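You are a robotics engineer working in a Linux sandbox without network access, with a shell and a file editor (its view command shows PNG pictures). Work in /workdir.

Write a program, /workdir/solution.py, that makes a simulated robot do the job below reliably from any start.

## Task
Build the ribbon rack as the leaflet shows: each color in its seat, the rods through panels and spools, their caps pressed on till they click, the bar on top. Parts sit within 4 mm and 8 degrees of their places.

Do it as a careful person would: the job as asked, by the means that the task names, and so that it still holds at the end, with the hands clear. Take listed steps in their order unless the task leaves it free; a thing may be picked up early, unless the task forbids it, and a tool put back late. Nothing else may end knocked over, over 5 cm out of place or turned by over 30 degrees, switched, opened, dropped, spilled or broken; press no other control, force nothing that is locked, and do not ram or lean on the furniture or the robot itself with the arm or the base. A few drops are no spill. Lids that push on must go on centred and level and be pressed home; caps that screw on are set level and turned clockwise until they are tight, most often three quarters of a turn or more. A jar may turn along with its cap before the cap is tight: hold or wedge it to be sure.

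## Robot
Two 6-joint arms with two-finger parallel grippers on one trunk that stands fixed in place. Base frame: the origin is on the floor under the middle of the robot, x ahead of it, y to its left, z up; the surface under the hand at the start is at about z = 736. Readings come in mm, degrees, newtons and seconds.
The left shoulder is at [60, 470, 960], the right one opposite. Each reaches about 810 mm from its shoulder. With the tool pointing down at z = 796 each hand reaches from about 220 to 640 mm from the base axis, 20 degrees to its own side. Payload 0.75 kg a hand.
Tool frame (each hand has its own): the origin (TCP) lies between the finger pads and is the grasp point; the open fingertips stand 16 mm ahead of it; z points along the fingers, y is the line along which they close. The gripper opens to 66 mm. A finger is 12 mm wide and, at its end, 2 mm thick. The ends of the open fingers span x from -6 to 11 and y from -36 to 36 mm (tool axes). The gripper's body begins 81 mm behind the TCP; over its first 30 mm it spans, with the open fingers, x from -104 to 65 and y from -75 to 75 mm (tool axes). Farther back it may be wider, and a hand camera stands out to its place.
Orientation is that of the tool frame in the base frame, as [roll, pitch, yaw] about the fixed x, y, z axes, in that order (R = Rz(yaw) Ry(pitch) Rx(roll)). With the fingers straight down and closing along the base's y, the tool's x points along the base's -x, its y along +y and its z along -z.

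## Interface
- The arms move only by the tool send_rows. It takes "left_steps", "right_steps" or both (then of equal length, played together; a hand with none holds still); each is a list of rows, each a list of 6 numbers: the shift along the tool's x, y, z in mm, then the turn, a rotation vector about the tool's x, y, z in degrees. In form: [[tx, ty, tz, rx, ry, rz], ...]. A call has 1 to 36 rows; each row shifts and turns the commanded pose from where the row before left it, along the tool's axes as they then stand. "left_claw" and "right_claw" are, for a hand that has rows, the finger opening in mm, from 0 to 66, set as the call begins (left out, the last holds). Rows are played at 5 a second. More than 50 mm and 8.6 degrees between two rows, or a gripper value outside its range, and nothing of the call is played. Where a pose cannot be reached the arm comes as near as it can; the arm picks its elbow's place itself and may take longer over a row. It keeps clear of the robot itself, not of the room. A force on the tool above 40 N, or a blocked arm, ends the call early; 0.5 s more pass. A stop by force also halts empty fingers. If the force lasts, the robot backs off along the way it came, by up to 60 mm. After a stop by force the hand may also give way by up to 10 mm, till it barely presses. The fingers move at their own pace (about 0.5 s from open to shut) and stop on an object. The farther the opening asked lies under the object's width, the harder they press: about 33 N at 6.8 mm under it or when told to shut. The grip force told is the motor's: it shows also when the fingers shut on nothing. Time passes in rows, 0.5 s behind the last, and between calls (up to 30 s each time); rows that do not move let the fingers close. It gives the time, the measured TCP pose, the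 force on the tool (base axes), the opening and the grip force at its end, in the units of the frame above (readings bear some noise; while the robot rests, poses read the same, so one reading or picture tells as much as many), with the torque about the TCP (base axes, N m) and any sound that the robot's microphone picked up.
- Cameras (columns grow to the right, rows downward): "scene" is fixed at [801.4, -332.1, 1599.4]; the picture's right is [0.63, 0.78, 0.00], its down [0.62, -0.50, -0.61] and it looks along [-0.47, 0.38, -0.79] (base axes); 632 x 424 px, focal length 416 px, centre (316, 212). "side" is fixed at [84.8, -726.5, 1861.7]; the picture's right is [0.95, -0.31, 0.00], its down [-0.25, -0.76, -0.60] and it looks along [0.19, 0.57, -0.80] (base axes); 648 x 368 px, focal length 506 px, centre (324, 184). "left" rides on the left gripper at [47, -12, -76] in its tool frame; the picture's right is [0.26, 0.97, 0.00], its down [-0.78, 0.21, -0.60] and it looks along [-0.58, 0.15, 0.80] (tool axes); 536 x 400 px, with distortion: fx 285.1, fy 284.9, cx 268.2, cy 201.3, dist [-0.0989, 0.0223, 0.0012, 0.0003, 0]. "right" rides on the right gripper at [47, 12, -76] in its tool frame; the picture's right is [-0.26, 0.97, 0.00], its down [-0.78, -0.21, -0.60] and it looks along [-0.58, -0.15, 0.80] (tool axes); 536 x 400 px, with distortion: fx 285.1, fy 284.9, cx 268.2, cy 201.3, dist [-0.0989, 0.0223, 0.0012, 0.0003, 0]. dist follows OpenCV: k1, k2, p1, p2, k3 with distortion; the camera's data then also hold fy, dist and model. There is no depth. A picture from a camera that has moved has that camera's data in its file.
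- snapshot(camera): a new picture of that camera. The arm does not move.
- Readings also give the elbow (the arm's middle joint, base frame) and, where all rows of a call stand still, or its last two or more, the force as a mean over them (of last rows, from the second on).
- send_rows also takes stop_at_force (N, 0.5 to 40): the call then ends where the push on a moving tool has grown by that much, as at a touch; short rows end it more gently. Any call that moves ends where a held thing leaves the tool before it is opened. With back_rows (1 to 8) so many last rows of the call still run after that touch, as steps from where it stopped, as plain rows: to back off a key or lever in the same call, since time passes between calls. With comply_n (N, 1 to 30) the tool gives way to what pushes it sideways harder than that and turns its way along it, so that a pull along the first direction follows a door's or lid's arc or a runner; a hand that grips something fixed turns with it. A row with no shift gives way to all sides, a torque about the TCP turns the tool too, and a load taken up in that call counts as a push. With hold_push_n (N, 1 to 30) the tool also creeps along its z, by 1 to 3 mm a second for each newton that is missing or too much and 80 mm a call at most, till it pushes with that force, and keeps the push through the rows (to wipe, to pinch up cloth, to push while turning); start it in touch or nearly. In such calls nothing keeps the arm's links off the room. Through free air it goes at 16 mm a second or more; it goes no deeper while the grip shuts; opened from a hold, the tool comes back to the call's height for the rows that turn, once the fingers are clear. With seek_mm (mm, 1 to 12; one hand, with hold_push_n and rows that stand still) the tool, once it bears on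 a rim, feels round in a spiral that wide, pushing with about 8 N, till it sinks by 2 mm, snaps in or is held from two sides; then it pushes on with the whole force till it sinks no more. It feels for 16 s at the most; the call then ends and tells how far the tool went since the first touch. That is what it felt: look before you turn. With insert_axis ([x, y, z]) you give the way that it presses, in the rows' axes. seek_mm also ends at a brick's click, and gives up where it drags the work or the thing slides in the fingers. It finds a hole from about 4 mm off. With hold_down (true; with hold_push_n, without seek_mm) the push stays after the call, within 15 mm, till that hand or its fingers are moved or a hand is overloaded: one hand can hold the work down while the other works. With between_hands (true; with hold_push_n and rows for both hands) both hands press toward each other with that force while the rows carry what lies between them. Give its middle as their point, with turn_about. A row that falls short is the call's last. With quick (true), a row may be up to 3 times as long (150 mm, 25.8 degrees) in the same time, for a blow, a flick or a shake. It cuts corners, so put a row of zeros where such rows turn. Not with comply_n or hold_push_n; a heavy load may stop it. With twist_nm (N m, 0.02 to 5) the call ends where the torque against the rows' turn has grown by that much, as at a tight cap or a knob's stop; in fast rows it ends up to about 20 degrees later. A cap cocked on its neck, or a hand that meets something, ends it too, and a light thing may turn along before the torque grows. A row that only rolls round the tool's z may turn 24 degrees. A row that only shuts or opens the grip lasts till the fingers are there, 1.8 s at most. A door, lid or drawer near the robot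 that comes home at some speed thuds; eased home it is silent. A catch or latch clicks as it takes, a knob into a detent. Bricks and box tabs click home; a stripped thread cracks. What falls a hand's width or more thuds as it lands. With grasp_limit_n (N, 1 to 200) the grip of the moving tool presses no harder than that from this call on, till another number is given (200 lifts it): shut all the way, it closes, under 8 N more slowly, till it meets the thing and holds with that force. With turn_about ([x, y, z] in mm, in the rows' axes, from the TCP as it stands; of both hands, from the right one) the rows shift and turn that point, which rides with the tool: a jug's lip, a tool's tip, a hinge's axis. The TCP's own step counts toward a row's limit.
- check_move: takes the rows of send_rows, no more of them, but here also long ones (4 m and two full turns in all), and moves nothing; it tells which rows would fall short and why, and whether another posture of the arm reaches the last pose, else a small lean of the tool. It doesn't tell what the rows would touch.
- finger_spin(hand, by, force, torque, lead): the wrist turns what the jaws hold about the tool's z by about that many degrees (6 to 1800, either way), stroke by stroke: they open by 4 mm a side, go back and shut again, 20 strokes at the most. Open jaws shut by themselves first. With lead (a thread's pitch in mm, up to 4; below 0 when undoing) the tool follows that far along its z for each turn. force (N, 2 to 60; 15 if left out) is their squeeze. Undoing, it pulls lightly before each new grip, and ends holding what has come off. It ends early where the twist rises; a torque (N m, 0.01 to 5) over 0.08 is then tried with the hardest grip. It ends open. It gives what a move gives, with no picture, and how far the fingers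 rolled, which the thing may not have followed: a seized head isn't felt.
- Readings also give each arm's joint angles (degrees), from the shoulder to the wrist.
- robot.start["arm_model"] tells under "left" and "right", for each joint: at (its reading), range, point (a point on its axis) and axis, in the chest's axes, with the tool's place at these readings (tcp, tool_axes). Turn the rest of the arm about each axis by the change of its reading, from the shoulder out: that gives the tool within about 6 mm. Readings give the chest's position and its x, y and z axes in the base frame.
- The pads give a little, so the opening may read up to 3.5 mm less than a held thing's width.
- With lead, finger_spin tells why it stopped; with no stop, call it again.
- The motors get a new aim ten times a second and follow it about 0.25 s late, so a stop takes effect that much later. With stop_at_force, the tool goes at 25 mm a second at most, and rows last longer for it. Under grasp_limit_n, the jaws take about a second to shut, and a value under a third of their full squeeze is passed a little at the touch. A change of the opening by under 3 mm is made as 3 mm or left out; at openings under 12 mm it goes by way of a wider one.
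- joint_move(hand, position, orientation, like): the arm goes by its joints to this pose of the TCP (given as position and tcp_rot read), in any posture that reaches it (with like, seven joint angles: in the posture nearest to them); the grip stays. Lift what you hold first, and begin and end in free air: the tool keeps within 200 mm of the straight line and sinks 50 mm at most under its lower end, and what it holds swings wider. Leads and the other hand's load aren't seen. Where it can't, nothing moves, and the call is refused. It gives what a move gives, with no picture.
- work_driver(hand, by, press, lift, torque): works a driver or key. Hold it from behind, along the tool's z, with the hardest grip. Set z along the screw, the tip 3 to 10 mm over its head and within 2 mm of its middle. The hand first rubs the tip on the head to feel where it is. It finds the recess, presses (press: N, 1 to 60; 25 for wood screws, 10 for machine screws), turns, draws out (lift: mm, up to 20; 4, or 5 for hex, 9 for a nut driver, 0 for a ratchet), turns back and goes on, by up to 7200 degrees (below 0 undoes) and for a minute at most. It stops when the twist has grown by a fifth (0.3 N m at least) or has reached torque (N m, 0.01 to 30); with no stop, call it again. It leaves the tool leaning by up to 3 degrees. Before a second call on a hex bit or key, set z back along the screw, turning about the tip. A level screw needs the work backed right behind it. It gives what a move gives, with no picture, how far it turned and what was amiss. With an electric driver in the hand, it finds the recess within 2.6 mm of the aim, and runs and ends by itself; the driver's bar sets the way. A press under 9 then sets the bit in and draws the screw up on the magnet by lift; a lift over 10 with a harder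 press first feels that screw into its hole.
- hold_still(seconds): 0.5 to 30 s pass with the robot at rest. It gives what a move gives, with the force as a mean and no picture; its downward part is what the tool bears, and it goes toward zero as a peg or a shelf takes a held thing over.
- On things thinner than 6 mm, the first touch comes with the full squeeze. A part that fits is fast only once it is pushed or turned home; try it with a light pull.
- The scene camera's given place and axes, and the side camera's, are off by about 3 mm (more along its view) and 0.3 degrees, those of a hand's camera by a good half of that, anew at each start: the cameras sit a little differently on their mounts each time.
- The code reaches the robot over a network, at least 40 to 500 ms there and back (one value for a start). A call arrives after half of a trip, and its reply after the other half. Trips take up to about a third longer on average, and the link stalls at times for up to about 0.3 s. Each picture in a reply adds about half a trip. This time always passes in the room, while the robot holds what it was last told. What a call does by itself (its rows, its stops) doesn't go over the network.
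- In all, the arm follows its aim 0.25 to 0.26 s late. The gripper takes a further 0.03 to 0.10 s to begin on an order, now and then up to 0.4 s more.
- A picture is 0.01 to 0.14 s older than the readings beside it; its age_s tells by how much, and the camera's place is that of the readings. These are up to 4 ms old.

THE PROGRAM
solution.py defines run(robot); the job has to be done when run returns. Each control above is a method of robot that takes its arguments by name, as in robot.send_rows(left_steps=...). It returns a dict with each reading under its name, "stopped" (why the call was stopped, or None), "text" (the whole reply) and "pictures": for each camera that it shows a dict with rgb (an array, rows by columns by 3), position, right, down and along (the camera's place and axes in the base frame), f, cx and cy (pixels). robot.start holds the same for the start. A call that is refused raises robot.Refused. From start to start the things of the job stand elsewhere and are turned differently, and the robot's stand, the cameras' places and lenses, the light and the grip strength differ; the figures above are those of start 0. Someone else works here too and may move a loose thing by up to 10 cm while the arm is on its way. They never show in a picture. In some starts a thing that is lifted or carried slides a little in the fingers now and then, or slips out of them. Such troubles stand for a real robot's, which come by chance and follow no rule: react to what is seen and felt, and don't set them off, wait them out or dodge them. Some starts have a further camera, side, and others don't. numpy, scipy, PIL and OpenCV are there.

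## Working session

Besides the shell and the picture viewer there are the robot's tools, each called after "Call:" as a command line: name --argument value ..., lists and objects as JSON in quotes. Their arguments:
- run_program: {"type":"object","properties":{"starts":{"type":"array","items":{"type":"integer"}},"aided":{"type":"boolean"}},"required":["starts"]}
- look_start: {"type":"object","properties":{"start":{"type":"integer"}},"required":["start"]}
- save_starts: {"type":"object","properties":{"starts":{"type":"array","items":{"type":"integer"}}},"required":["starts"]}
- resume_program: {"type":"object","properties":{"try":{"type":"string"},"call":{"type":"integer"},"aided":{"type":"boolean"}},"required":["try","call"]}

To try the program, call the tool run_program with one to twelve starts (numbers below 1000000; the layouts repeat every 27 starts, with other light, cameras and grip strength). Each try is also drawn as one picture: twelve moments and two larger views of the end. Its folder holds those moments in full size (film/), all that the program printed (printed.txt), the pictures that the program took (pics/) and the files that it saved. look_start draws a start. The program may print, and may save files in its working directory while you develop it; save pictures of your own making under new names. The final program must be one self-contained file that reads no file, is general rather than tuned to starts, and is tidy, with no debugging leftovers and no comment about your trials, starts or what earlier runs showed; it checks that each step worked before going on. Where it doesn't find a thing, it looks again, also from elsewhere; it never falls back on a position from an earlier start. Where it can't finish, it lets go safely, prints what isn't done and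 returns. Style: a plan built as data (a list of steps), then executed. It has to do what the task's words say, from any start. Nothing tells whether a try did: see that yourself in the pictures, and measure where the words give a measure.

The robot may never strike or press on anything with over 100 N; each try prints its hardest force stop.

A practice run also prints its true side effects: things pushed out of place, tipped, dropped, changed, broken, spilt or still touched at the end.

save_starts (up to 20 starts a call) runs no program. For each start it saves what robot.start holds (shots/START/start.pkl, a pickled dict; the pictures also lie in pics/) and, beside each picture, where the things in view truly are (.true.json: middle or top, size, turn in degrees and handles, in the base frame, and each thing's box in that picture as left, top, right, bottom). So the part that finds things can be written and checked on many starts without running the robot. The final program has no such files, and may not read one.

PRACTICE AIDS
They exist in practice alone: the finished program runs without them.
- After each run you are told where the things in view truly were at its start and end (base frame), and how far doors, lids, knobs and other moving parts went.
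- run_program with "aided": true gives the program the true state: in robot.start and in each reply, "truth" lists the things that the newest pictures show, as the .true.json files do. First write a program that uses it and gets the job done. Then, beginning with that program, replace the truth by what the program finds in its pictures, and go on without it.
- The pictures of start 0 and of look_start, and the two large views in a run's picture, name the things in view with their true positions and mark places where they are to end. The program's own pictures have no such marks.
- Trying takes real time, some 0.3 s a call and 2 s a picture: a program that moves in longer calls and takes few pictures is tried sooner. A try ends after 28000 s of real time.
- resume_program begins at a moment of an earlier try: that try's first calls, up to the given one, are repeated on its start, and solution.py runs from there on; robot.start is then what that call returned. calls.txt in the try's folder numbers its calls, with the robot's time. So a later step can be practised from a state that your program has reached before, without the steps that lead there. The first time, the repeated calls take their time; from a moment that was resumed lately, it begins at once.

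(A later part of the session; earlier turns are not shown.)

```bash
cd /workdir/dev && wc -l src/* && cat src/85_build.py
```

```text
   90 src/00_head.py
   75 src/10_solids.py
  132 src/20_kit.py
  179 src/30_picture.py
   55 src/40_kin.py
  159 src/50_world.py
  219 src/60_sight.py
   84 src/70_drive.py
   86 src/72_reach.py
   73 src/75_body.py
  178 src/80_moves.py
  119 src/82_choose.py
  224 src/85_build.py
   39 src/90_plan.py
 1712 total
# ---------------------------------------------------------------------------------------------------
# The steps of the job

# Per kind of part: its points that enter a seat first, how truly they have to come (along the seat's axes),
# at which distances from home the way in is checked, and whether the other hand has to watch.
Fitting = collections.namedtuple("Fitting", "points tolerance stages watched")
FITTING = dict(
    spool=Fitting([(0, -14, -18), (0, 14, -18)], (0.9, 1.5, 2), (-0.5,), False),
    panel=Fitting([(0, -25, -TENON_LENGTH), (0, 25, -TENON_LENGTH)], (0.6, 0.65, 1.8), (9, -0.5), True),
    rod=Fitting([(ROD_LENGTH, 0, 0)], (2, 1, 1), (155, 110, 65, 28, 8, -0.5), False),
    cap=Fitting([(-8.5, 0, 0)], (2, 0.8, 0.8), (4,), False),
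    bar=Fitting([(-PANEL_X, 0, 0), (PANEL_X, 0, 0)], (0.8, 0.6, 1.8), (8, -0.5), True))
PRESSES = (0, 6, 12, 18, 24, 30, 36)  # N
IN_PLACE = play(3, 6)
ATTEMPTS = 7


def off_axis(name, pose, seat):
    """The angle by which a part is turned from the nearest of its symmetric poses in a seat."""
    turned = inverse(pose) @ seat.pose @ HANDLING[kind_of(name)].symmetries
    return Rotation.from_matrix(turned[:, :3, :3]).magnitude().min()


class Builder(Chooser):
    """Carries out the steps of the plan."""

    def find_kit(self):
        self.search(["stand", "second tray", "base", "cradle", "first tray", "bar"], if_seen=["printer"])
        if self.world.pose("base")[1, 0] > 0:
            self.world.hand_over("base", "table", turn(Z, np.pi))

    def offset(self, name, seat):
        """How far a part is from a seat, in the holder's axes."""
        return self.world.pose(name, seat.holder)[:3, 3] - seat.pose[:3, 3]

    def is_seated(self, name, seat):
        return (self.world.parent.get(name) == seat.holder and np.linalg.norm(self.offset(name, seat)) < IN_PLACE[0]
                and off_axis(name, self.world.local[name], seat) < IN_PLACE[3])

    def grasp(self, hand, name, aim):
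        """Shuts the fingers on a part, with the tool at that pose on it."""
        world, handling = self.world, HANDLING[kind_of(name)]
        self.travel(hand, world.pose(name) @ aim @ shift(z=-HOVER))
        self.insist(self.look(hand, name), name, [play(0, 0), play(4, 8)])
        way = -(world.pose(name) @ aim)[:3, 2]
        self.approach(hand, world.pose(name) @ aim @ shift(z=-18), way, claw=handling.opening)
        self.look(hand, name)
        self.align(hand, world.pose(name) @ aim, way, np.eye(4), [(3, 0, 10)], (1.3, 1, 1.3))
        self.set_claw(hand, 0)
        note("grasp", name, world.opening[hand], self.reply[f"{hand}_grip_force"])
        if not self.grips(hand, name):
            raise Trouble(f"the {name} is not between the fingers")

    def grips(self, hand, name):
        return -5 < self.world.opening[hand] - HANDLING[kind_of(name)].width < 3

    def take(self, name, transfer):
        """Picks a part up, or draws it out if it is stuck halfway into its seat."""
        world, hand, holder, seat = self.world, transfer.hand, self.world.parent[name], SEATS[name]
        along = self.offset(name, seat) @ seat.way
        engaged = along < seat.entry and np.linalg.norm(self.offset(name, seat) - along * seat.way) < 5
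        self.park(other(hand))
        self.grasp(hand, name, transfer.aim)
        world.put(name, hand, inverse(transfer.grip), free_play(name, play(1.5, 2.5)))
        if holder != "table":
            world.loosen(holder, play((1.5, 1.5, 0), (0, 0, 1)))
        way_out = world.pose("base")[:3, :3] @ seat.way * (seat.entry + STAND_OFF - along) if engaged else LIFT * Z
        self.slide(hand, shift(*way_out) @ world.pose(hand), 1.5 * SLOW)
        self.look(hand, "base" if holder == "table" else holder)
        note("in hand", step_between(inverse(transfer.grip), world.local[name]) / play(1, 1))

    def pick(self, name, seat):
        """Sees to it that a hand holds the part, or its twin if that is easier to get, and tells where it is to go."""
        transfer = self.choose(name, seat)
        twin = name.replace("first", "second")
        if twin != name and self.world.parent[name] == self.world.parent.get(twin) != "base":
            rival = self.choose(twin, seat)
            if rival.cost < transfer.cost:
                self.world.swap(name, twin)
                transfer = rival
        note("choice", transfer.cost, transfer.hand, transfer.seat.holder, transfer.seat.pose[:3, 3], "lean", np.arccos(-transfer.grip[2, 2]) / DEG)
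        if np.isinf(transfer.cost):
            raise Trouble(f"the {name} is out of reach")
        if self.world.parent[name] not in HANDS:
            self.take(name, transfer)
        return transfer

    def tool_at(self, name, transfer, distance, aside=0.0):
        """The tool's pose that has the part so far before its seat."""
        return (self.world.pose(transfer.seat.holder) @ shift(*distance * transfer.seat.way + aside) @ transfer.goal
                @ self.world.pose(transfer.hand, name))

    def lead_in(self, name, transfer):
        """Lines the held part up with its seat and moves it in. Where it catches, it comes again a little aside."""
        world, hand, seat, fitting = self.world, transfer.hand, transfer.seat, FITTING[kind_of(name)]
        tool_at = functools.partial(self.tool_at, name, transfer)
        way = world.pose(seat.holder)[:3, :3] @ seat.way
        self.travel(hand, shift(z=12) @ tool_at(seat.entry + STAND_OFF))
        watched = fitting.watched and self.watch(other(hand), world.pose(name)[:3, 3] - 20 * Z)

        def distance_seen():
            for camera in [other(hand)] * bool(watched) + [hand]:
                self.look(camera, seat.holder)
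            if np.any(np.array(gap_between(world.pose(hand, name), transfer.grip)) > (7, 10 * DEG)):
                raise Trouble(f"the {name} has slid in the fingers")
            return self.offset(name, seat) @ seat.way

        distance = distance_seen()
        try:
            for attempt in range(8):
                aside = 0.35 * attempt ** 0.8 * turn(seat.way, 2.4 * attempt)[:3, 1] * fitting.tolerance
                if distance > seat.entry - 5:
                    self.approach(hand, tool_at(seat.entry + 8), way)
                    distance = distance_seen()
                    self.align(hand, tool_at(seat.entry + 2.5, aside), way,
                               world.local[name] @ inverse(transfer.goal) @ seat.pose, fitting.points, fitting.tolerance)
                for stage in [stage for stage in fitting.stages if stage < min(distance, seat.entry)]:
                    self.slide(hand, tool_at(stage, aside), SLOW if stage < 20 else 2 * SLOW, touching=True)
                    world.loosen(seat.holder, play((1.5, 1.5, 0), (0, 0, 0.8)))
                    world.loosen(name, free_play(name, play(0.4, 0.8)))
                    distance = distance_seen()
                    note(" stage", stage, self.offset(name, seat), step_between(seat.pose, world.pose(name, seat.holder) @ inverse(transfer.goal) @ seat.pose)[3:] / DEG)
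                    if distance > stage + 3.5:
                        break
                else:
                    return
                note("CAUGHT", name, distance)
                self.slide(hand, tool_at(distance + 8), touching=True)
            raise Trouble(f"the {name} does not go in")
        except Trouble:
            self.withdraw(name, transfer)
            raise

    def withdraw(self, name, transfer):
        """Takes the hand back along the way into the seat, so that it is free to rise."""
        seat, hand = transfer.seat, transfer.hand
        if self.grips(hand, name) and self.world.lineage(seat.holder):
            length = max(0, seat.entry + 10 - self.offset(name, seat) @ seat.way)
            self.slide(hand, shift(*self.world.pose(seat.holder)[:3, :3] @ seat.way * length) @ self.world.pose(hand),
                       touching=True)

    def open_and_leave(self, hand):
        self.set_claw(hand, min(WIDE_OPEN, self.world.opening[hand] + LET_GO + 1))
        self.slide(hand, self.world.pose(hand) @ shift(z=-HOVER))
        self.set_claw(hand, WIDE_OPEN)

    def let_go(self, name, transfer):
        """Leaves the part and looks where it has come to rest."""
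        world, holder = self.world, transfer.seat.holder
        world.put(name, holder, transfer.goal, play(0, 0))
        world.loosen(holder, play((0.7, 0.7, 0), (0, 0, 0.4)))
        self.open_and_leave(transfer.hand)
        sight = self.look(transfer.hand, name)
        self.insist(sight, name, [play((3, 0.4, 0.4), 0.2) if kind_of(name) == "rod" else play(1.2, 2), play(6, 12)])
        note("seated", name, self.offset(name, transfer.seat), off_axis(name, world.local[name], transfer.seat) / DEG, sight.edge_match(world, [name]), sight.colour_match(world, [name]))

    def squeeze(self, starts, ends, way, forces):
        """Takes the hands from some joint readings to others while their push on each other changes evenly."""
        rows = {}
        for hand in HANDS:
            push, point = -SIDE[hand] * way, apply(self.world.pose(hand), 10 * Z)
            torques = joint_twists(hand, self.world.true_joints(hand, ends[hand])).T @ np.r_[push, np.cross(point, push)] / 1000
            rows[hand] = self.drives[hand].rows(starts[hand], np.linspace(starts[hand], ends[hand], 6)[1:],
                                                np.outer(np.linspace(*forces, 6), torques))
        self.send(rows)
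        for hand in HANDS:
            note("squeeze", forces, hand, self.world.pose(hand, "base")[:3, 3], (ends[hand] - self.world.joints[hand]) / DEG, self.reply[f"{hand}_ft_force"], self.world.opening[hand])
            note("SQ", json.dumps([hand, forces, self.world.joints[hand].tolist(), joints_for(hand, self.drives[hand].command).tolist(), self.reply[f"{hand}_ft_force"], self.reply[f"{hand}_wrist_torque"], ends[hand].tolist(), way.tolist()]))
        return re.search("snap|click", str(self.reply.get("heard"))) is not None

    def set_in(self, name, seat):
        """Moves a part to its seat, or one stop nearer to it. True once it is seen there."""
        transfer = self.pick(name, seat)
        self.lead_in(name, transfer)
        self.let_go(name, transfer)
        return self.is_seated(name, seat)

    def press_on(self, name, seat, rod):
        """Like set_in, for a cap: the left hand holds the rod against the push. True once it has clicked."""
        world, transfer, clicked = self.world, self.pick(name, seat), False
        if transfer.seat is seat:
            aims, costs = self.taking_costs("left", rod)
            self.grasp("left", rod, aims.reshape(-1, 4, 4)[np.argmin(costs + HANDLING["rod"].grip_costs)])
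        self.lead_in(name, transfer)
        if transfer.seat is seat:
            way, starts = world.pose("base")[:3, :3] @ seat.way, dict(world.joints)
            ends = dict(starts, right=world.readings_for("right", self.tool_at(name, transfer, 0)))
            for forces in itertools.pairwise(PRESSES):
                clicked, starts = self.squeeze(starts, ends, way, forces), ends
                if clicked:
                    break
            clicked |= self.squeeze(ends, ends, way, (forces[1], 0))
            world.loosen("base", play((3, 3, 0), (0, 0, 2)))
            self.open_and_leave("left")
        self.let_go(name, transfer)
        return clicked

    def recover(self):
        """Gets both hands into free air, and notes what they no longer hold."""
        world = self.world
        for hand in HANDS:
            for name in world.things(hand):
                if not self.grips(hand, name):
                    world.forget(name)
            with contextlib.suppress(Trouble, self.robot.Refused):
                if not world.things(hand):
                    self.open_and_leave(hand)

    def carry_out(self, action, name, *details):
        """Works at a step of the plan till it is done."""
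        for attempt in range(ATTEMPTS):
            try:
                lost = [thing for thing in SHAPES if thing not in self.world.parent and thing != "printer"]
                if lost:
                    self.search(lost)
                if getattr(self, action)(name, *details):
                    return
            except (Trouble, self.robot.Refused) as trouble:
                print(f"Trouble with the {name}: {trouble}")
                note("TROUBLE", trouble)
                self.recover()
        raise Trouble(f"the {name} is not in its place after {ATTEMPTS} attempts")
```

```bash
cd /workdir/dev && ls src && cat mk.sh wrap.py && cat src/00*.py src/1*.py
```

```text
00_head.py
10_solids.py
20_kit.py
30_picture.py
40_kin.py
50_world.py
60_sight.py
70_drive.py
72_reach.py
75_body.py
80_moves.py
82_choose.py
85_build.py
90_plan.py
#!/bin/bash
# mk.sh LAST [RESUME] [SKIP]
cd /workdir/dev; (cat src/*.py wrap.py; echo "LAST=${1:-99}; RESUME='${2:+/workdir/runs/$2}'; SKIP=[${3}]") > ../solution.py; python -m py_compile ../solution.py
[ -n "$2" ] && python -c "import pickle;print('call',pickle.load(open('/workdir/runs/$2','rb'))[1])"; true


# ======================= development wrapper =======================
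import pickle, time, os, json, traceback, zlib
np.set_printoptions(precision=2, suppress=True, linewidth=220)
class _Proxy:
    def __init__(s, robot): s.r = robot; s.n = 0; s.start = robot.start; s.Refused = robot.Refused; s.truth = robot.start.get('truth')
    def __getattr__(s, k):
        f = getattr(s.r, k)
        def g(**a):
            s.n += 1; out = f(**a)
            if out.get('truth'): s.truth = out['truth']
            if k == 'snapshot': s.pic = out['pictures'][a['camera']]
            else:
                extra = {x: out[x] for x in out if 'sound' in x or 'heard' in x}
                if out['stopped'] or extra or 'reach' in out['text']: note('REPLY', out['stopped'], extra, [l for l in out['text'].split('\n') if not l.startswith(('left', 'right', 'chest', 't:', 'truth'))])
            return out
        return g
_LOG = open('log.txt', 'w'); _P = [None]; _T0 = time.time()
def note(*a):
    f = lambda x: ('%.2f' % x) if isinstance(x, (float, np.floating)) else '(' + ' '.join(map(f, x)) + ')' if isinstance(x, tuple) else str(x)
    print('[%d]' % (_P[0].n if _P[0] else 0), *map(f, a), file=_LOG, flush=True)
_snap = Body.snapshot
def _snapshot(self, camera):
    s = _snap(self, camera); os.makedirs('looks', exist_ok=True)
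    d = dict(self.robot.pic); d['rgb'] = cv2.imencode('.png', np.asarray(d['rgb']))[1]
    open('looks/%04d.pkl' % self.robot.n, 'wb').write(zlib.compress(pickle.dumps((camera, d, vars(self.world), self.robot.truth)), 1))
    return s
Body.snapshot = _snapshot
_follow = Body.follow
def _f(self, hand, waypoints, pace, *a, **k):
    q0 = self.world.joints[hand]; r = _follow(self, hand, waypoints, pace, *a, **k); q = self.world.joints[hand]
    note('  mv', hand[0], self.world.pose(hand)[:3, 3].round(1), 'dq', (waypoints[-1] - q0) / DEG, 'short', (waypoints[-1] - q) / DEG, 'F', self.reply[hand + '_ft_force'], 'w', self.world.opening[hand])
    return r
Body.follow = _f
def run(robot):
    P = _P[0] = _Proxy(robot); first = 0
    if RESUME:
        first, P.n, w, d, rest = pickle.load(open(RESUME, 'rb'))
        b = Builder.__new__(Builder); vars(b).update(rest); b.robot = P; b.world = World(); vars(b.world).update(w); b.drives = {}
        for h in HANDS: b.drives[h] = Drive.__new__(Drive); vars(b.drives[h]).update(d[h])
        b._read(robot.start)
    else: b = Builder(P)
    i = -1
    try:
        if not RESUME: b.find_kit()
        for i, (action, *details) in enumerate(PLAN):
            if i < first or i in SKIP: continue
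            pickle.dump((i, P.n, vars(b.world), {h: vars(b.drives[h]) for h in HANDS}, {k: v for k, v in vars(b).items() if k not in ('robot', 'world', 'drives', 'reply')}), open('ck%02d.pkl' % i, 'wb'))
            if i > LAST: break
            note('STEP', i, action, details[:1], 'real %.0f' % (time.time() - _T0), 't', b.reply['t'])
            b.carry_out(action, *details)
        else:
            pickle.dump((i + 1, P.n, vars(b.world), {h: vars(b.drives[h]) for h in HANDS}, {k: v for k, v in vars(b).items() if k not in ('robot', 'world', 'drives', 'reply')}), open('ck%02d.pkl' % (i + 1), 'wb'))
    except Exception:
        note(traceback.format_exc()); print('step', i, traceback.format_exc().strip().split('\n')[-1][:200])
    note('END real %.0f' % (time.time() - _T0))
"""Builds the ribbon rack with two soft arms.

The cameras' pictures are matched against models of the parts; one Kalman filter holds the places of
all things together with the errors of the arms and the cameras. The job is the list PLAN at the end
of this file. Lengths are in mm, angles in radians, forces in N.
"""
import collections
import contextlib
import copy
import functools
import itertools

import cv2
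import numpy as np
from scipy.spatial.transform import Rotation

DEG = np.pi / 180
X, Y, Z = np.eye(3)
HANDS = ("left", "right")


class Trouble(Exception):
    """A step did not work out."""


# ---------------------------------------------------------------------------------------------------
# Rigid motions

def unit(v):
    return v / np.maximum(np.linalg.norm(v, axis=-1, keepdims=True), 1e-12)


def skew(v):
    return np.array([[0, -v[2], v[1]], [v[2], 0, -v[0]], [-v[1], v[0], 0]], float)


def shift(x=0.0, y=0.0, z=0.0):
    pose = np.eye(4)
    pose[:3, 3] = x, y, z
    return pose


def turn(axis, angle):
    k, pose = skew(axis), np.eye(4)
    pose[:3, :3] += np.sin(angle) * k + (1 - np.cos(angle)) * k @ k
    return pose


def inverse(pose):
    back = np.eye(4)
    back[:3, :3] = pose[:3, :3].T
    back[:3, 3] = -pose[:3, 3] @ pose[:3, :3]
    return back


def apply(pose, points):
    return np.asarray(points, float) @ pose[:3, :3].T + pose[:3, 3]


def from_step(step):
    """The pose that a shift followed by a rotation vector leads to."""
    pose = turn(unit(np.asarray(step[3:], float)), np.linalg.norm(step[3:]))
    pose[:3, 3] = step[:3]
    return pose


def step_between(a, b):
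    """The shift and rotation vector that lead from pose a to pose b, in the axes of a."""
    between = inverse(a) @ b
    return np.r_[between[:3, 3], Rotation.from_matrix(between[:3, :3]).as_rotvec()]


def gap_between(a, b):
    """Distance and angle between two poses."""
    step = step_between(a, b)
    return np.linalg.norm(step[:3]), np.linalg.norm(step[3:])


def adjoint(pose):
    """Maps a small step in the axes of the pose to the same motion in the axes that it is given in."""
    out = np.zeros((6, 6))
    out[:3, :3] = out[3:, 3:] = pose[:3, :3]
    out[:3, 3:] = skew(pose[:3, 3]) @ pose[:3, :3]
    return out


def heading(pose):
    return np.arctan2(pose[1, 0], pose[0, 0])


# ---------------------------------------------------------------------------------------------------
# Shapes

class Solid:
    """A convex solid spanned by parallel polygons with equally many corners."""

    def __init__(self, rings, stuff):
        rings = np.array(rings, float)
        nexts, count = np.roll(rings, -1, 1), rings.shape[1]
        self.stuff = stuff
        self.corners = np.vstack(rings)
        self.middle = self.corners.mean(0)
        self.radius = np.linalg.norm(self.corners - self.middle, axis=1).max()
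        lid = np.cross(*(rings[0, 1:3] - rings[0, 0]))
        normals = unit(np.vstack([lid, *np.cross(nexts[1:] - rings[:-1], rings[1:] - nexts[:-1]), lid]))
        on_face = np.vstack([rings[0, 0], *rings[:-1], rings[-1, 0]])
        self.normals = normals * np.sign(np.sum(normals * (on_face - self.middle), 1))[:, None]
        self.offsets = np.sum(self.normals * on_face, 1)
        faces = np.pad(self.normals, ((count - 1, count - 1), (0, 0)), "edge").reshape(-1, count, 3)
        around = np.stack([rings, nexts, faces[:-1], faces[1:]], 2)
        along = np.stack([rings[:-1], rings[1:], faces[1:-1], np.roll(faces[1:-1], 1, 1)], 2)
        self.edges = np.vstack([*around, *along])

    def hit(self, eye, rays):
        """Where unit rays from the eye enter the solid (infinite if they miss), and the normals there."""
        slopes = rays @ self.normals.T
        slopes[np.abs(slopes) < 1e-9] = 1e-9
        reach = (self.offsets - self.normals @ eye) / slopes
        entries = np.where(slopes < 0, reach, -np.inf)
        face = entries.argmax(1)
        entry = entries[np.arange(len(rays)), face]
        leave = np.where(slopes > 0, reach, np.inf).min(1)
        return np.where((entry < leave) & (entry > 0), entry, np.inf), self.normals[face]


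def prism(x0, x1, outline, stuff):
    return Solid([[(x, y, z) for y, z in outline] for x in (x0, x1)], stuff)


def box(xs, ys, zs, stuff):
    return prism(*xs, [(ys[0], zs[0]), (ys[1], zs[0]), (ys[1], zs[1]), (ys[0], zs[1])], stuff)


def lathed(profile, stuff, y=0.0, z=0.0):
    """A round solid along x from its (x, radius) profile, with polygons of the same mean radius."""
    count = 32 if profile[0][1] > 12 else 20
    angles = np.arange(count) * 2 * np.pi / count
    circle = np.c_[0 * angles, np.cos(angles), np.sin(angles)] * (1 + (np.pi / count) ** 2 / 4)
    return Solid([circle * radius + (x, y, z) for x, radius in profile], stuff)


def drum(x0, x1, radius, stuff, y=0.0, z=0.0):
    return lathed([(x0, radius), (x1, radius)], stuff, y, z)


def knob(x0, x1, radius, rounding, stuff):
    """A drum whose edge at x1 is rounded."""
    return lathed([(x0, radius)] + [(x1 + np.sign(x0 - x1) * rounding * (1 - np.sin(angle)),
                                     radius - rounding * (1 - np.cos(angle)))
                                    for angle in np.linspace(0, np.pi / 2, 5)], stuff)


class Shape:
    """Solids that move together. Stress tells how much each edge counts; 'bulk' solids only hide others."""

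    def __init__(self, solids):
        self.solids = solids
        self.middles = np.array([s.middle for s in solids])
        self.radii = np.array([s.radius for s in solids])
        self.corners = np.vstack([s.corners for s in solids])
        self.edges = np.vstack([s.edges for s in solids])
        self.stress = np.concatenate([[float(s.stuff != "bulk")] * len(s.edges) for s in solids])
        self.sharp = np.sum(self.edges[:, 2] * self.edges[:, 3], 1) < np.cos(25 * DEG)
```

```bash
cd /workdir/dev && cat src/20_kit.py src/30_picture.py src/40_kin.py
```

```text
# ---------------------------------------------------------------------------------------------------
# The kit. Round parts have their axis along x; holders have their origin on the table.

COLOURS = dict(  # as multiples of the table's grey
    table=(1, 1, 1), oak=(1.04, .79, .54), pine=(1, .8, .56), white=(.88, .84, .76), slate=(.42, .43, .47),
    bore=(.25, .21, .17), slot=(.45, .3, .17), finger=(.16, .15, .13), bulk=(.16, .15, .13), cap=(.3, .62, .58),
    red=(.85, .21, .16), orange=(1.15, .6, .17), yellow=(1.1, .9, .15), green=(.39, .73, .31),
    blue=(.26, .44, .87), purple=(.53, .29, .67), pink=(1.18, .72, .83), teal=(.15, .6, .58),
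    brown=(.6, .35, .2), black=(.17, .15, .15), flange=(.88, .84, .76), paper=(1.4, 1.4, 1.4))
STUFFS = list(COLOURS)
TABLE, BULK = STUFFS.index("table"), STUFFS.index("bulk")
PAINTED = [number for number, stuff in enumerate(STUFFS) if stuff not in ("bore", "slot", "finger", "flange")]
TABLE_LEVEL, DARK_LEVEL = 140.0, 8.0
LOG_COLOURS = np.log(np.array(list(COLOURS.values())) * TABLE_LEVEL + DARK_LEVEL)

PLATE_TOP, ROW_Y, SEAT_PITCH, PANEL_X = 18.0, 36.0, 26.2, 75.5
HOLE_Z, NOTCH_Z, PANEL_TOP, TENON_LENGTH = 22.8, 67.0, 81.0, 15.0
ROD_LENGTH, HEAD_LENGTH, BAR_NOTCH = 172.0, 17.4, 6.0
PANEL_Z, AXIS_Z, DIVIDER_HEIGHT, CAP_X, CAP_BORE = 18.6, 41.4, 14.0, 89.5, 11.0


def seats(y, z, count, height, stuff):
    """Two sloping rails with dividers between them."""
    rail, end = ((10.4, 0), (20.3, 0), (20.3, 7.3), (17.2, 7.3)), count * SEAT_PITCH / 2 + 1.4
    ridge = ((-1.5, 0), (1.5, 0), (1.5, height - 4), (0.5, height), (-0.5, height), (-1.5, height - 4))
    return ([prism(-end, end, [(y + side * a, z + b) for a, b in rail], stuff) for side in (-1, 1)]
            + [Solid([[(x + a, y + side * 14, z + b) for a, b in ridge] for side in (-1, 1)], stuff)
               for x in (np.arange(count + 1) - count / 2) * SEAT_PITCH])


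def base_shape():
    solids = [box((-100, 100), (-70, 70), (0, PLATE_TOP), "oak")]
    for side in (-1, 1):
        solids.append(box(side * PANEL_X + np.r_[-5.75, 5.75], (-25.8, 25.8), (17, PLATE_TOP + 0.02), "slot"))
        solids += seats(side * ROW_Y, PLATE_TOP, 5, DIVIDER_HEIGHT, "pine")
    return Shape(solids)


def spool_shape(colour):
    return Shape([drum(-10.4, 10.4, 21.7, colour), drum(-11.1, -9.7, 23, "flange"), drum(9.7, 11.1, 23, "flange"),
                  drum(-11.12, 11.12, 16.8, colour), drum(-11.14, 11.14, 9.5, "flange"),
                  drum(-11.16, 11.16, 6.2, "bore")])


def panel_shape():
    outline = [(-66, 0), (66, 0), (66, 45.3), (40.5, NOTCH_Z), (-40.5, NOTCH_Z), (-66, 45.3)]
    solids = [prism(-5, 5, outline, "white"), box((-5, 5), (-25, 25), (-TENON_LENGTH, 0), "white")]
    for side in (-1, 1):
        ear = [(side * y, z) for y, z in ((6.75, NOTCH_Z), (40.5, NOTCH_Z), (24, PANEL_TOP), (6.75, PANEL_TOP))]
        solids += [prism(-5, 5, ear, "white"), drum(-5.02, 5.02, 4.5, "bore", side * ROW_Y, HOLE_Z)]
    return Shape(solids)


def rod_shape():
    shape = Shape([knob(0, -HEAD_LENGTH, 11, 2.5, "pine"),
                   lathed([(-1, 3.9), (ROD_LENGTH - 5.5, 3.9), (ROD_LENGTH, 1.7)], "pine")])
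    shape.stress[shape.edges[:, 0, 0] > ROD_LENGTH - 6] = 8  # seen from the head, only the tip shows the tilt
    return shape


def cap_shape():
    return Shape([knob(-8.5, 8.5, 11, 2.7, "cap"), drum(-8.52, 0, 4, "finger")])


def bar_shape():
    feet = ((-94, -PANEL_X - 5.8), (5.8 - PANEL_X, PANEL_X - 5.8), (PANEL_X + 5.8, 94))
    return Shape([box((-94, 94), (-6, 6), (BAR_NOTCH, 18), "oak")]
                 + [box(xs, (-6, 6), (0, BAR_NOTCH), "oak") for xs in feet])


def tray_shape():
    return Shape([box((-123, 123), (-24, 24), (0, 5), "slate")] + seats(0, 5, 9, 7.5, "slate"))


def stand_shape():
    return Shape([box((-25, 75), (-60, 60), (0, 17.5), "slate"), box((75, 165), (-60, 60), (0, 7), "slate")]
                 + [box((120.5, 148.5), (y - 1.5, y + 1.5), (7, 10), "slate") for y in (-38.5, -19.5, 19.5, 38.5)])


def cradle_shape():
    return Shape([box((-7.2, 163.5), (-40, 40), (0, 4.6), "slate")]
                 + [box((x - 4, x + 4), ys, (4.6, 21.8), "slate") for x in (16, 140.7)
                    for ys in ((-40, -30), (-22, 22), (30, 40))])


def printer_shape():
    return Shape([box((-55, 55), (-60, 60), (0, 70), "slate"), box((-87, 33), (-40, 40), (70, 71), "paper")])


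@functools.lru_cache
def finger_shape(opening):
    """Both fingers in the tool's axes, from sections given as (z, least x, most x, inner face, outer face)."""
    def piece(side, stuff, *sections):
        return Solid([[(x, side * (opening / 2 + y), z) for x, y in ((a, near), (b, near), (b, far), (a, far))]
                      for z, a, b, near, far in sections], stuff)

    widest = (-41, -32, 33, 5, 27)
    return Shape([solid for side in (-1, 1) for solid in (
        piece(side, "finger", (16, -0.8, 9.6, 0, 0.3), (-20, -13.4, 15.7, 3.4, 19.5)),
        piece(side, "bulk", (-15, -14, 17, 2.7, 19), widest),
        piece(side, "bulk", widest, (-72, -28, 28, 7, 32)))])


def tray(*colours):
    return {f"{colour} spool": shift(2 * SEAT_PITCH * (place - 2), 0, 28.5) for place, colour in enumerate(colours)}


PACKING = {  # what stands on the table, with the parts that come in it
    "base": {},
    "first tray": tray("teal", "yellow", "black", "red", "purple"),
    "second tray": tray("green", "brown", "orange", "pink", "blue"),
    "stand": {"first panel": shift(0, 0, 18.4), "second panel": shift(50, 0, 18.4),
              "first cap": shift(134.4, 29, 18.1), "second cap": shift(134.4, -29, 18.1)},
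    "cradle": {"first rod": shift(0.8, 25.9, 20.4), "second rod": shift(0.8, -25.9, 20.4)},
    "bar": {},
    "printer": {}}


def kind_of(name):
    return name.split()[-1]


def shape_of(name):
    makers = dict(base=base_shape, tray=tray_shape, stand=stand_shape, cradle=cradle_shape, bar=bar_shape,
                  printer=printer_shape, panel=panel_shape, rod=rod_shape, cap=cap_shape,
                  spool=lambda: spool_shape(name.split()[0]))
    return makers[kind_of(name)]()


SHAPES = {name: shape_of(name) for holder, parts in PACKING.items() for name in (holder, *parts)}


# ---------------------------------------------------------------------------------------------------
# Pictures, and the outlines of shapes in them

class Picture:
    """One picture with its lens. The camera's axes are x to the right, y down and z along the view."""

    def __init__(self, data):
        self.rgb = cv2.GaussianBlur(np.asarray(data["rgb"], np.float32), (0, 0), 0.7)
        self.size = np.array(self.rgb.shape[1::-1])
        self.focal = np.array([data["f"], data.get("fy", data["f"])], float)
        self.centre = np.array([data["cx"], data["cy"]], float) - 0.5
        self.bend = np.array(data.get("dist", np.zeros(5)), float)
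        left, _, right = np.linalg.svd(np.c_[data["right"], data["down"], data["along"]])
        self.told_pose = shift(*data["position"])
        self.told_pose[:3, :3] = left @ right

    def _bent(self, flat):
        k1, k2, p1, p2, k3 = self.bend
        x, y = flat[..., 0], flat[..., 1]
        r2 = x * x + y * y
        radial = 1 + r2 * (k1 + r2 * (k2 + r2 * k3))
        return np.stack([x * radial + 2 * p1 * x * y + p2 * (r2 + 2 * x * x),
                         y * radial + p1 * (r2 + 2 * y * y) + 2 * p2 * x * y], -1)

    def project(self, points):
        """Pixels of points in the camera's axes; those behind it land far outside the picture."""
        flat = np.clip(points[..., :2] / np.maximum(points[..., 2:], 1e-3), -4, 4)
        return self._bent(flat) * self.focal + self.centre

    def rays(self, pixels):
        wanted = (pixels - self.centre) / self.focal
        flat = wanted.copy()
        for _ in range(8):
            flat += wanted - self._bent(flat)
        return unit(np.concatenate([flat, np.ones_like(flat[..., :1])], -1))

    def shows(self, pixels, border=3):
        return np.all((pixels >= border) & (pixels <= self.size - 1 - border), -1)

    def colours(self, pixels):
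        """Colours at a two-dimensional array of pixels."""
        return cv2.remap(self.rgb, pixels.astype(np.float32), None, cv2.INTER_LINEAR,
                         borderMode=cv2.BORDER_REPLICATE)


def cast(scene, rays):
    """Depth, owner, stuff and normal of what rays meet in a scene: a list of (shape, pose in the camera)."""
    depth = np.full(len(rays), np.inf)
    owner = np.full(len(rays), -1)
    stuff = np.full(len(rays), TABLE)
    normal = np.zeros((len(rays), 3))
    for number, (shape, pose) in enumerate(scene):
        middles = apply(pose, shape.middles)
        slack = np.sum(middles ** 2, 1) - shape.radii ** 2
        near = middles @ rays.T > np.where(slack > 0, np.sqrt(np.abs(slack)), -np.inf)[:, None]
        eye = inverse(pose)[:3, 3]
        for solid, mask in zip(shape.solids, near):
            chosen = np.flatnonzero(mask)
            if len(chosen):
                entry, face = solid.hit(eye, rays[chosen] @ pose[:3, :3])
                closer = entry < depth[chosen]
                chosen = chosen[closer]
                depth[chosen], owner[chosen], stuff[chosen] = entry[closer], number, STUFFS.index(solid.stuff)
                normal[chosen] = face[closer] @ pose[:3, :3].T
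    return depth, owner, stuff, normal


class Outline:
    """Points on those edges of a scene that the picture should show, and the edges found near them."""

    def __init__(self, picture, scene, wanted, spacing):
        self.picture = picture
        parts = [self._sample(number, *scene[number], spacing) for number in wanted]
        self.owner, self.points, self.tangents = map(np.concatenate, zip(*parts))
        self.pixels = picture.project(self.points)
        along = unit(picture.project(self.points + 0.1 * self.tangents) - self.pixels)
        self.across = along[:, ::-1] * (1, -1)
        count = max(1, len(self.pixels))
        self._keep(picture.shows(self.pixels))
        depth, in_front, _, _ = cast(scene, unit(self.points))
        clear = depth > np.linalg.norm(self.points, axis=1) - 0.4
        self.share_in_view = float(np.sum(clear | np.isin(in_front, wanted)) / count)
        self._keep(clear)
        _, owner_a, stuff_a, normal_a = cast(scene, picture.rays(self.pixels - 1.4 * self.across))
        _, owner_b, stuff_b, normal_b = cast(scene, picture.rays(self.pixels + 1.4 * self.across))
        self.contrast = LOG_COLOURS[stuff_b] - LOG_COLOURS[stuff_a]
        self.bold = np.linalg.norm(self.contrast, axis=1) > 0.5
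        self.outer = owner_a != owner_b
        differs = (stuff_a != stuff_b) | (np.sum(normal_a * normal_b, 1) < 0.85)
        masked = (stuff_a == BULK) | (stuff_b == BULK)
        self._keep(differs & ~masked & ((owner_a == self.owner) | (owner_b == self.owner)))

    def _keep(self, mask):
        for name, value in list(vars(self).items()):
            if isinstance(value, np.ndarray):
                setattr(self, name, value[mask])

    def _sample(self, number, shape, pose, spacing):
        starts, ends, face_a, face_b = shape.edges.transpose(1, 0, 2)
        sight = inverse(pose)[:3, 3] - (starts + ends) / 2
        front_a, front_b = np.sum(face_a * sight, 1) > 0, np.sum(face_b * sight, 1) > 0
        seen = (front_a != front_b) | (front_a & shape.sharp)
        lengths = np.linalg.norm(np.cross(ends - starts, sight), axis=1) / np.sum(sight ** 2, 1)
        marks = np.r_[0, np.cumsum(np.minimum(lengths, 2) * seen * shape.stress * self.picture.focal[0] / spacing)]
        at = np.arange(0.5, marks[-1])
        edge = np.searchsorted(marks, at, "right") - 1
        share = (at - marks[edge]) / (marks[edge + 1] - marks[edge])
        run = ends[edge] - starts[edge]
        return np.full(len(at), number), apply(pose, starts[edge] + share[:, None] * run), unit(run) @ pose[:3, :3].T

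    def slopes(self):
        """How many pixels each point moves across its edge per small step of its owner, in camera axes."""
        pull = np.stack([np.sum((self.picture.project(self.points + 0.01 * axis) - self.pixels) * self.across, 1)
                         for axis in np.eye(3)], 1) / 0.01
        return np.c_[pull, np.cross(self.points, pull)]

    def search(self, reach):
        """Offsets (pixels across each edge) of the best edges within reach, and their worth from 0 to 1."""
        steps = np.arange(-reach - 3, reach + 4)
        line = self.pixels[:, None] + steps[None, :, None] * self.across[:, None]
        along = self.across[:, None, ::-1] * (1.5, -1.5)
        one, other = self.picture.colours(line + along), self.picture.colours(line - along)
        profile = (one + other + self.picture.colours(line)) / 3
        rise = np.linalg.norm(profile[:, 3:-1] - profile[:, 1:-3], axis=2)
        before, peak, after = rise[:, :-2], rise[:, 1:-1], rise[:, 2:]
        sideways = np.linalg.norm((one - other)[:, 3:-3], axis=2) / 1.5
        logs = np.log(profile + DARK_LEVEL)
        change = logs[:, 5:-1] - logs[:, 1:-5]
        amount = np.linalg.norm(change, axis=2)
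        expected = np.linalg.norm(self.contrast, axis=1)[:, None]
        agreement = np.clip(np.sum(unit(change) * unit(self.contrast)[:, None], 2) * 1.3, 0, 1) ** 2
        worth = np.where(self.bold[:, None], agreement * np.tanh(amount / (0.3 * expected + 1e-6)) ** 2,
                         0.6 * np.tanh(amount / 0.2) ** 2)
        worth *= np.exp(-(sideways / (0.45 * peak + 1)) ** 2) * np.tanh(peak / 6) ** 2
        worth *= (peak > before) & (peak >= after) & self.picture.shows(line[:, 3:-3], 1)
        offsets = steps[3:-3] + np.clip(0.5 * (before - after) / np.minimum(before - 2 * peak + after, -1e-6), -1, 1)
        best = np.argsort(-worth, 1)[:, :2 + reach // 6]
        return np.take_along_axis(offsets, best, 1), np.take_along_axis(worth, best, 1)


def settle(slopes, offsets, worth, weight, start, blur, final=0.7):
    """The step, in units of its own prior spread, that best lays the outline points on found edges.

    Returns it with the information that the edges gave and how well each point is matched.
    """
    step, eye = start.copy(), np.eye(len(start))
    for sigma in np.r_[np.geomspace(max(blur, final), final, 7), final, final]:
        misses = offsets - (slopes @ step)[:, None]
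        votes = worth * np.exp(-0.5 * (misses / sigma) ** 2)
        matched = votes.sum(1)
        aim = np.sum(votes * offsets, 1) / np.maximum(matched, 1e-9)
        pull = slopes * (weight * matched / (matched + 0.25) / sigma ** 2)[:, None]
        information = pull.T @ slopes
        step = np.linalg.solve(information + eye, pull.T @ aim)
    return step, information, np.minimum(matched, 1)


def best_step(slopes, offsets, worth, weight, random):
    """Like settle, but first tries many steps that the prior allows, so as not to slip by an edge."""
    values, vectors = np.linalg.eigh(slopes.T @ (slopes * weight[:, None]) / weight.sum())
    spreads, modes = np.sqrt(np.abs(values[-8:])), vectors[:, -8:]
    some = random.choice(len(slopes), 250, p=weight / weight.sum())
    moves = (slopes[some] @ modes).astype(np.float32)
    near_offsets, near_worth = offsets[some].astype(np.float32), worth[some].astype(np.float32)
    blur = max(1.2, 0.3 * spreads[-1])
    tries = (1.2 * random.standard_normal((900, len(spreads)))).astype(np.float32)
    while True:
        misses = near_offsets - (tries @ moves.T)[:, :, None]
        fit = (near_worth * np.maximum(0, 1 - (misses / (2 * blur)) ** 2)).max(2).mean(1)
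        tries = tries[np.argsort(0.5 * np.sum(tries ** 2, 1) - 2 * weight.sum() * fit)[:30]]
        if blur <= 1.2:
            break
        scatter = np.minimum(0.6, 0.7 * blur / np.maximum(spreads, 1e-6))
        tries = np.vstack([tries] + [tries + scatter * random.standard_normal(tries.shape) for _ in range(14)])
        tries, blur = tries.astype(np.float32), max(1.2, 0.7 * blur)
    results = [settle(slopes, offsets, worth, weight, modes @ start, 2.0) for start in (tries[0], tries[3], 0 * tries[0])]
    return max(results, key=lambda result: 2 * weight @ result[2] - 0.5 * result[0] @ result[0])


# ---------------------------------------------------------------------------------------------------
# Kinematics

SIDE = dict(left=-1, right=1)
SHOULDER = dict(left=np.array([60, 470, 960.0]), right=np.array([60, -470, 960.0]))
LINKS = ((0, 0, 0), (0, 0, 0), (59.55, 0, 300), (0, 0, 200), (0, 0, 100), (0, 0, 199.75))
MASSES = ((1, 0.8, (20, 0, 200)), (2, 0.32, (0, 0, 100)), (3, 0.41, (0, 0, 50)), (4, 0.12, (0, 0, 45)),
          (5, 0.55, (-5, 0, -95)))  # link, kg, middle


def link_frames(hand, joints):
    """The frames of the six links (the last is the tool's) and the joints' axes, in the base frame."""
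    pose, frames, axes = shift(*SHOULDER[hand]), [], []
    for link, axis, angle in zip(LINKS, (SIDE[hand] * Z, Y, Y, SIDE[hand] * Z, Y, SIDE[hand] * Z), joints):
        pose = pose @ shift(*link) @ turn(axis, angle)
        frames.append(pose)
        axes.append(pose[:3, :3] @ axis)
    return np.array(frames), np.array(axes)


def tool_pose(hand, joints):
    return link_frames(hand, joints)[0][-1]


def joint_twists(hand, joints):
    """The motion in the base frame that a small turn of each joint makes, one column a joint."""
    frames, axes = link_frames(hand, joints)
    return np.c_[np.cross(frames[:, :3, 3], axes), axes].T


def gravity_torques(hand, joints):
    """What the arm's own weight does to each joint, in N m."""
    frames, axes = link_frames(hand, joints)
    torques = np.zeros(6)
    for link, mass, middle in MASSES:
        levers = apply(frames[link], middle) - frames[:link + 1, :3, 3]
        torques[:link + 1] += np.sum(axes[:link + 1] * np.cross(levers, -9.81e-3 * mass * Z), 1)
    return torques


def joints_for(hand, poses):
    """Joint angles for one tool pose or a stack of them. Out of reach, the elbow comes out stretched."""
    wrist = poses[..., :3, 3] - LINKS[5][2] * poses[..., :3, 2] - SHOULDER[hand]
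    swing, out = np.arctan2(wrist[..., 1], wrist[..., 0]), np.hypot(wrist[..., 0], wrist[..., 1])
    upper, fore, crank = np.linalg.norm(LINKS[2]), LINKS[3][2] + LINKS[4][2], np.arctan2(LINKS[2][0], LINKS[2][2])
    bend = np.arccos(np.clip((np.sum(wrist ** 2, -1) - upper ** 2 - fore ** 2) / (2 * upper * fore), -1, 1))
    lift = np.arctan2(out, wrist[..., 2]) - np.arctan2(fore * np.sin(bend), upper + fore * np.cos(bend))
    forearm = Rotation.from_euler("ZY", np.stack([swing, lift + bend], -1).reshape(-1, 2)).as_matrix()
    rest = np.swapaxes(forearm.reshape(poses[..., :3, :3].shape), -1, -2) @ poses[..., :3, :3]
    return np.stack([SIDE[hand] * swing, lift - crank, bend + crank,
                     SIDE[hand] * np.arctan2(rest[..., 1, 2], rest[..., 0, 2]),
                     np.arccos(np.clip(rest[..., 2, 2], -1, 1)),
                     SIDE[hand] * np.arctan2(rest[..., 2, 1], -rest[..., 2, 0])], -1)
```

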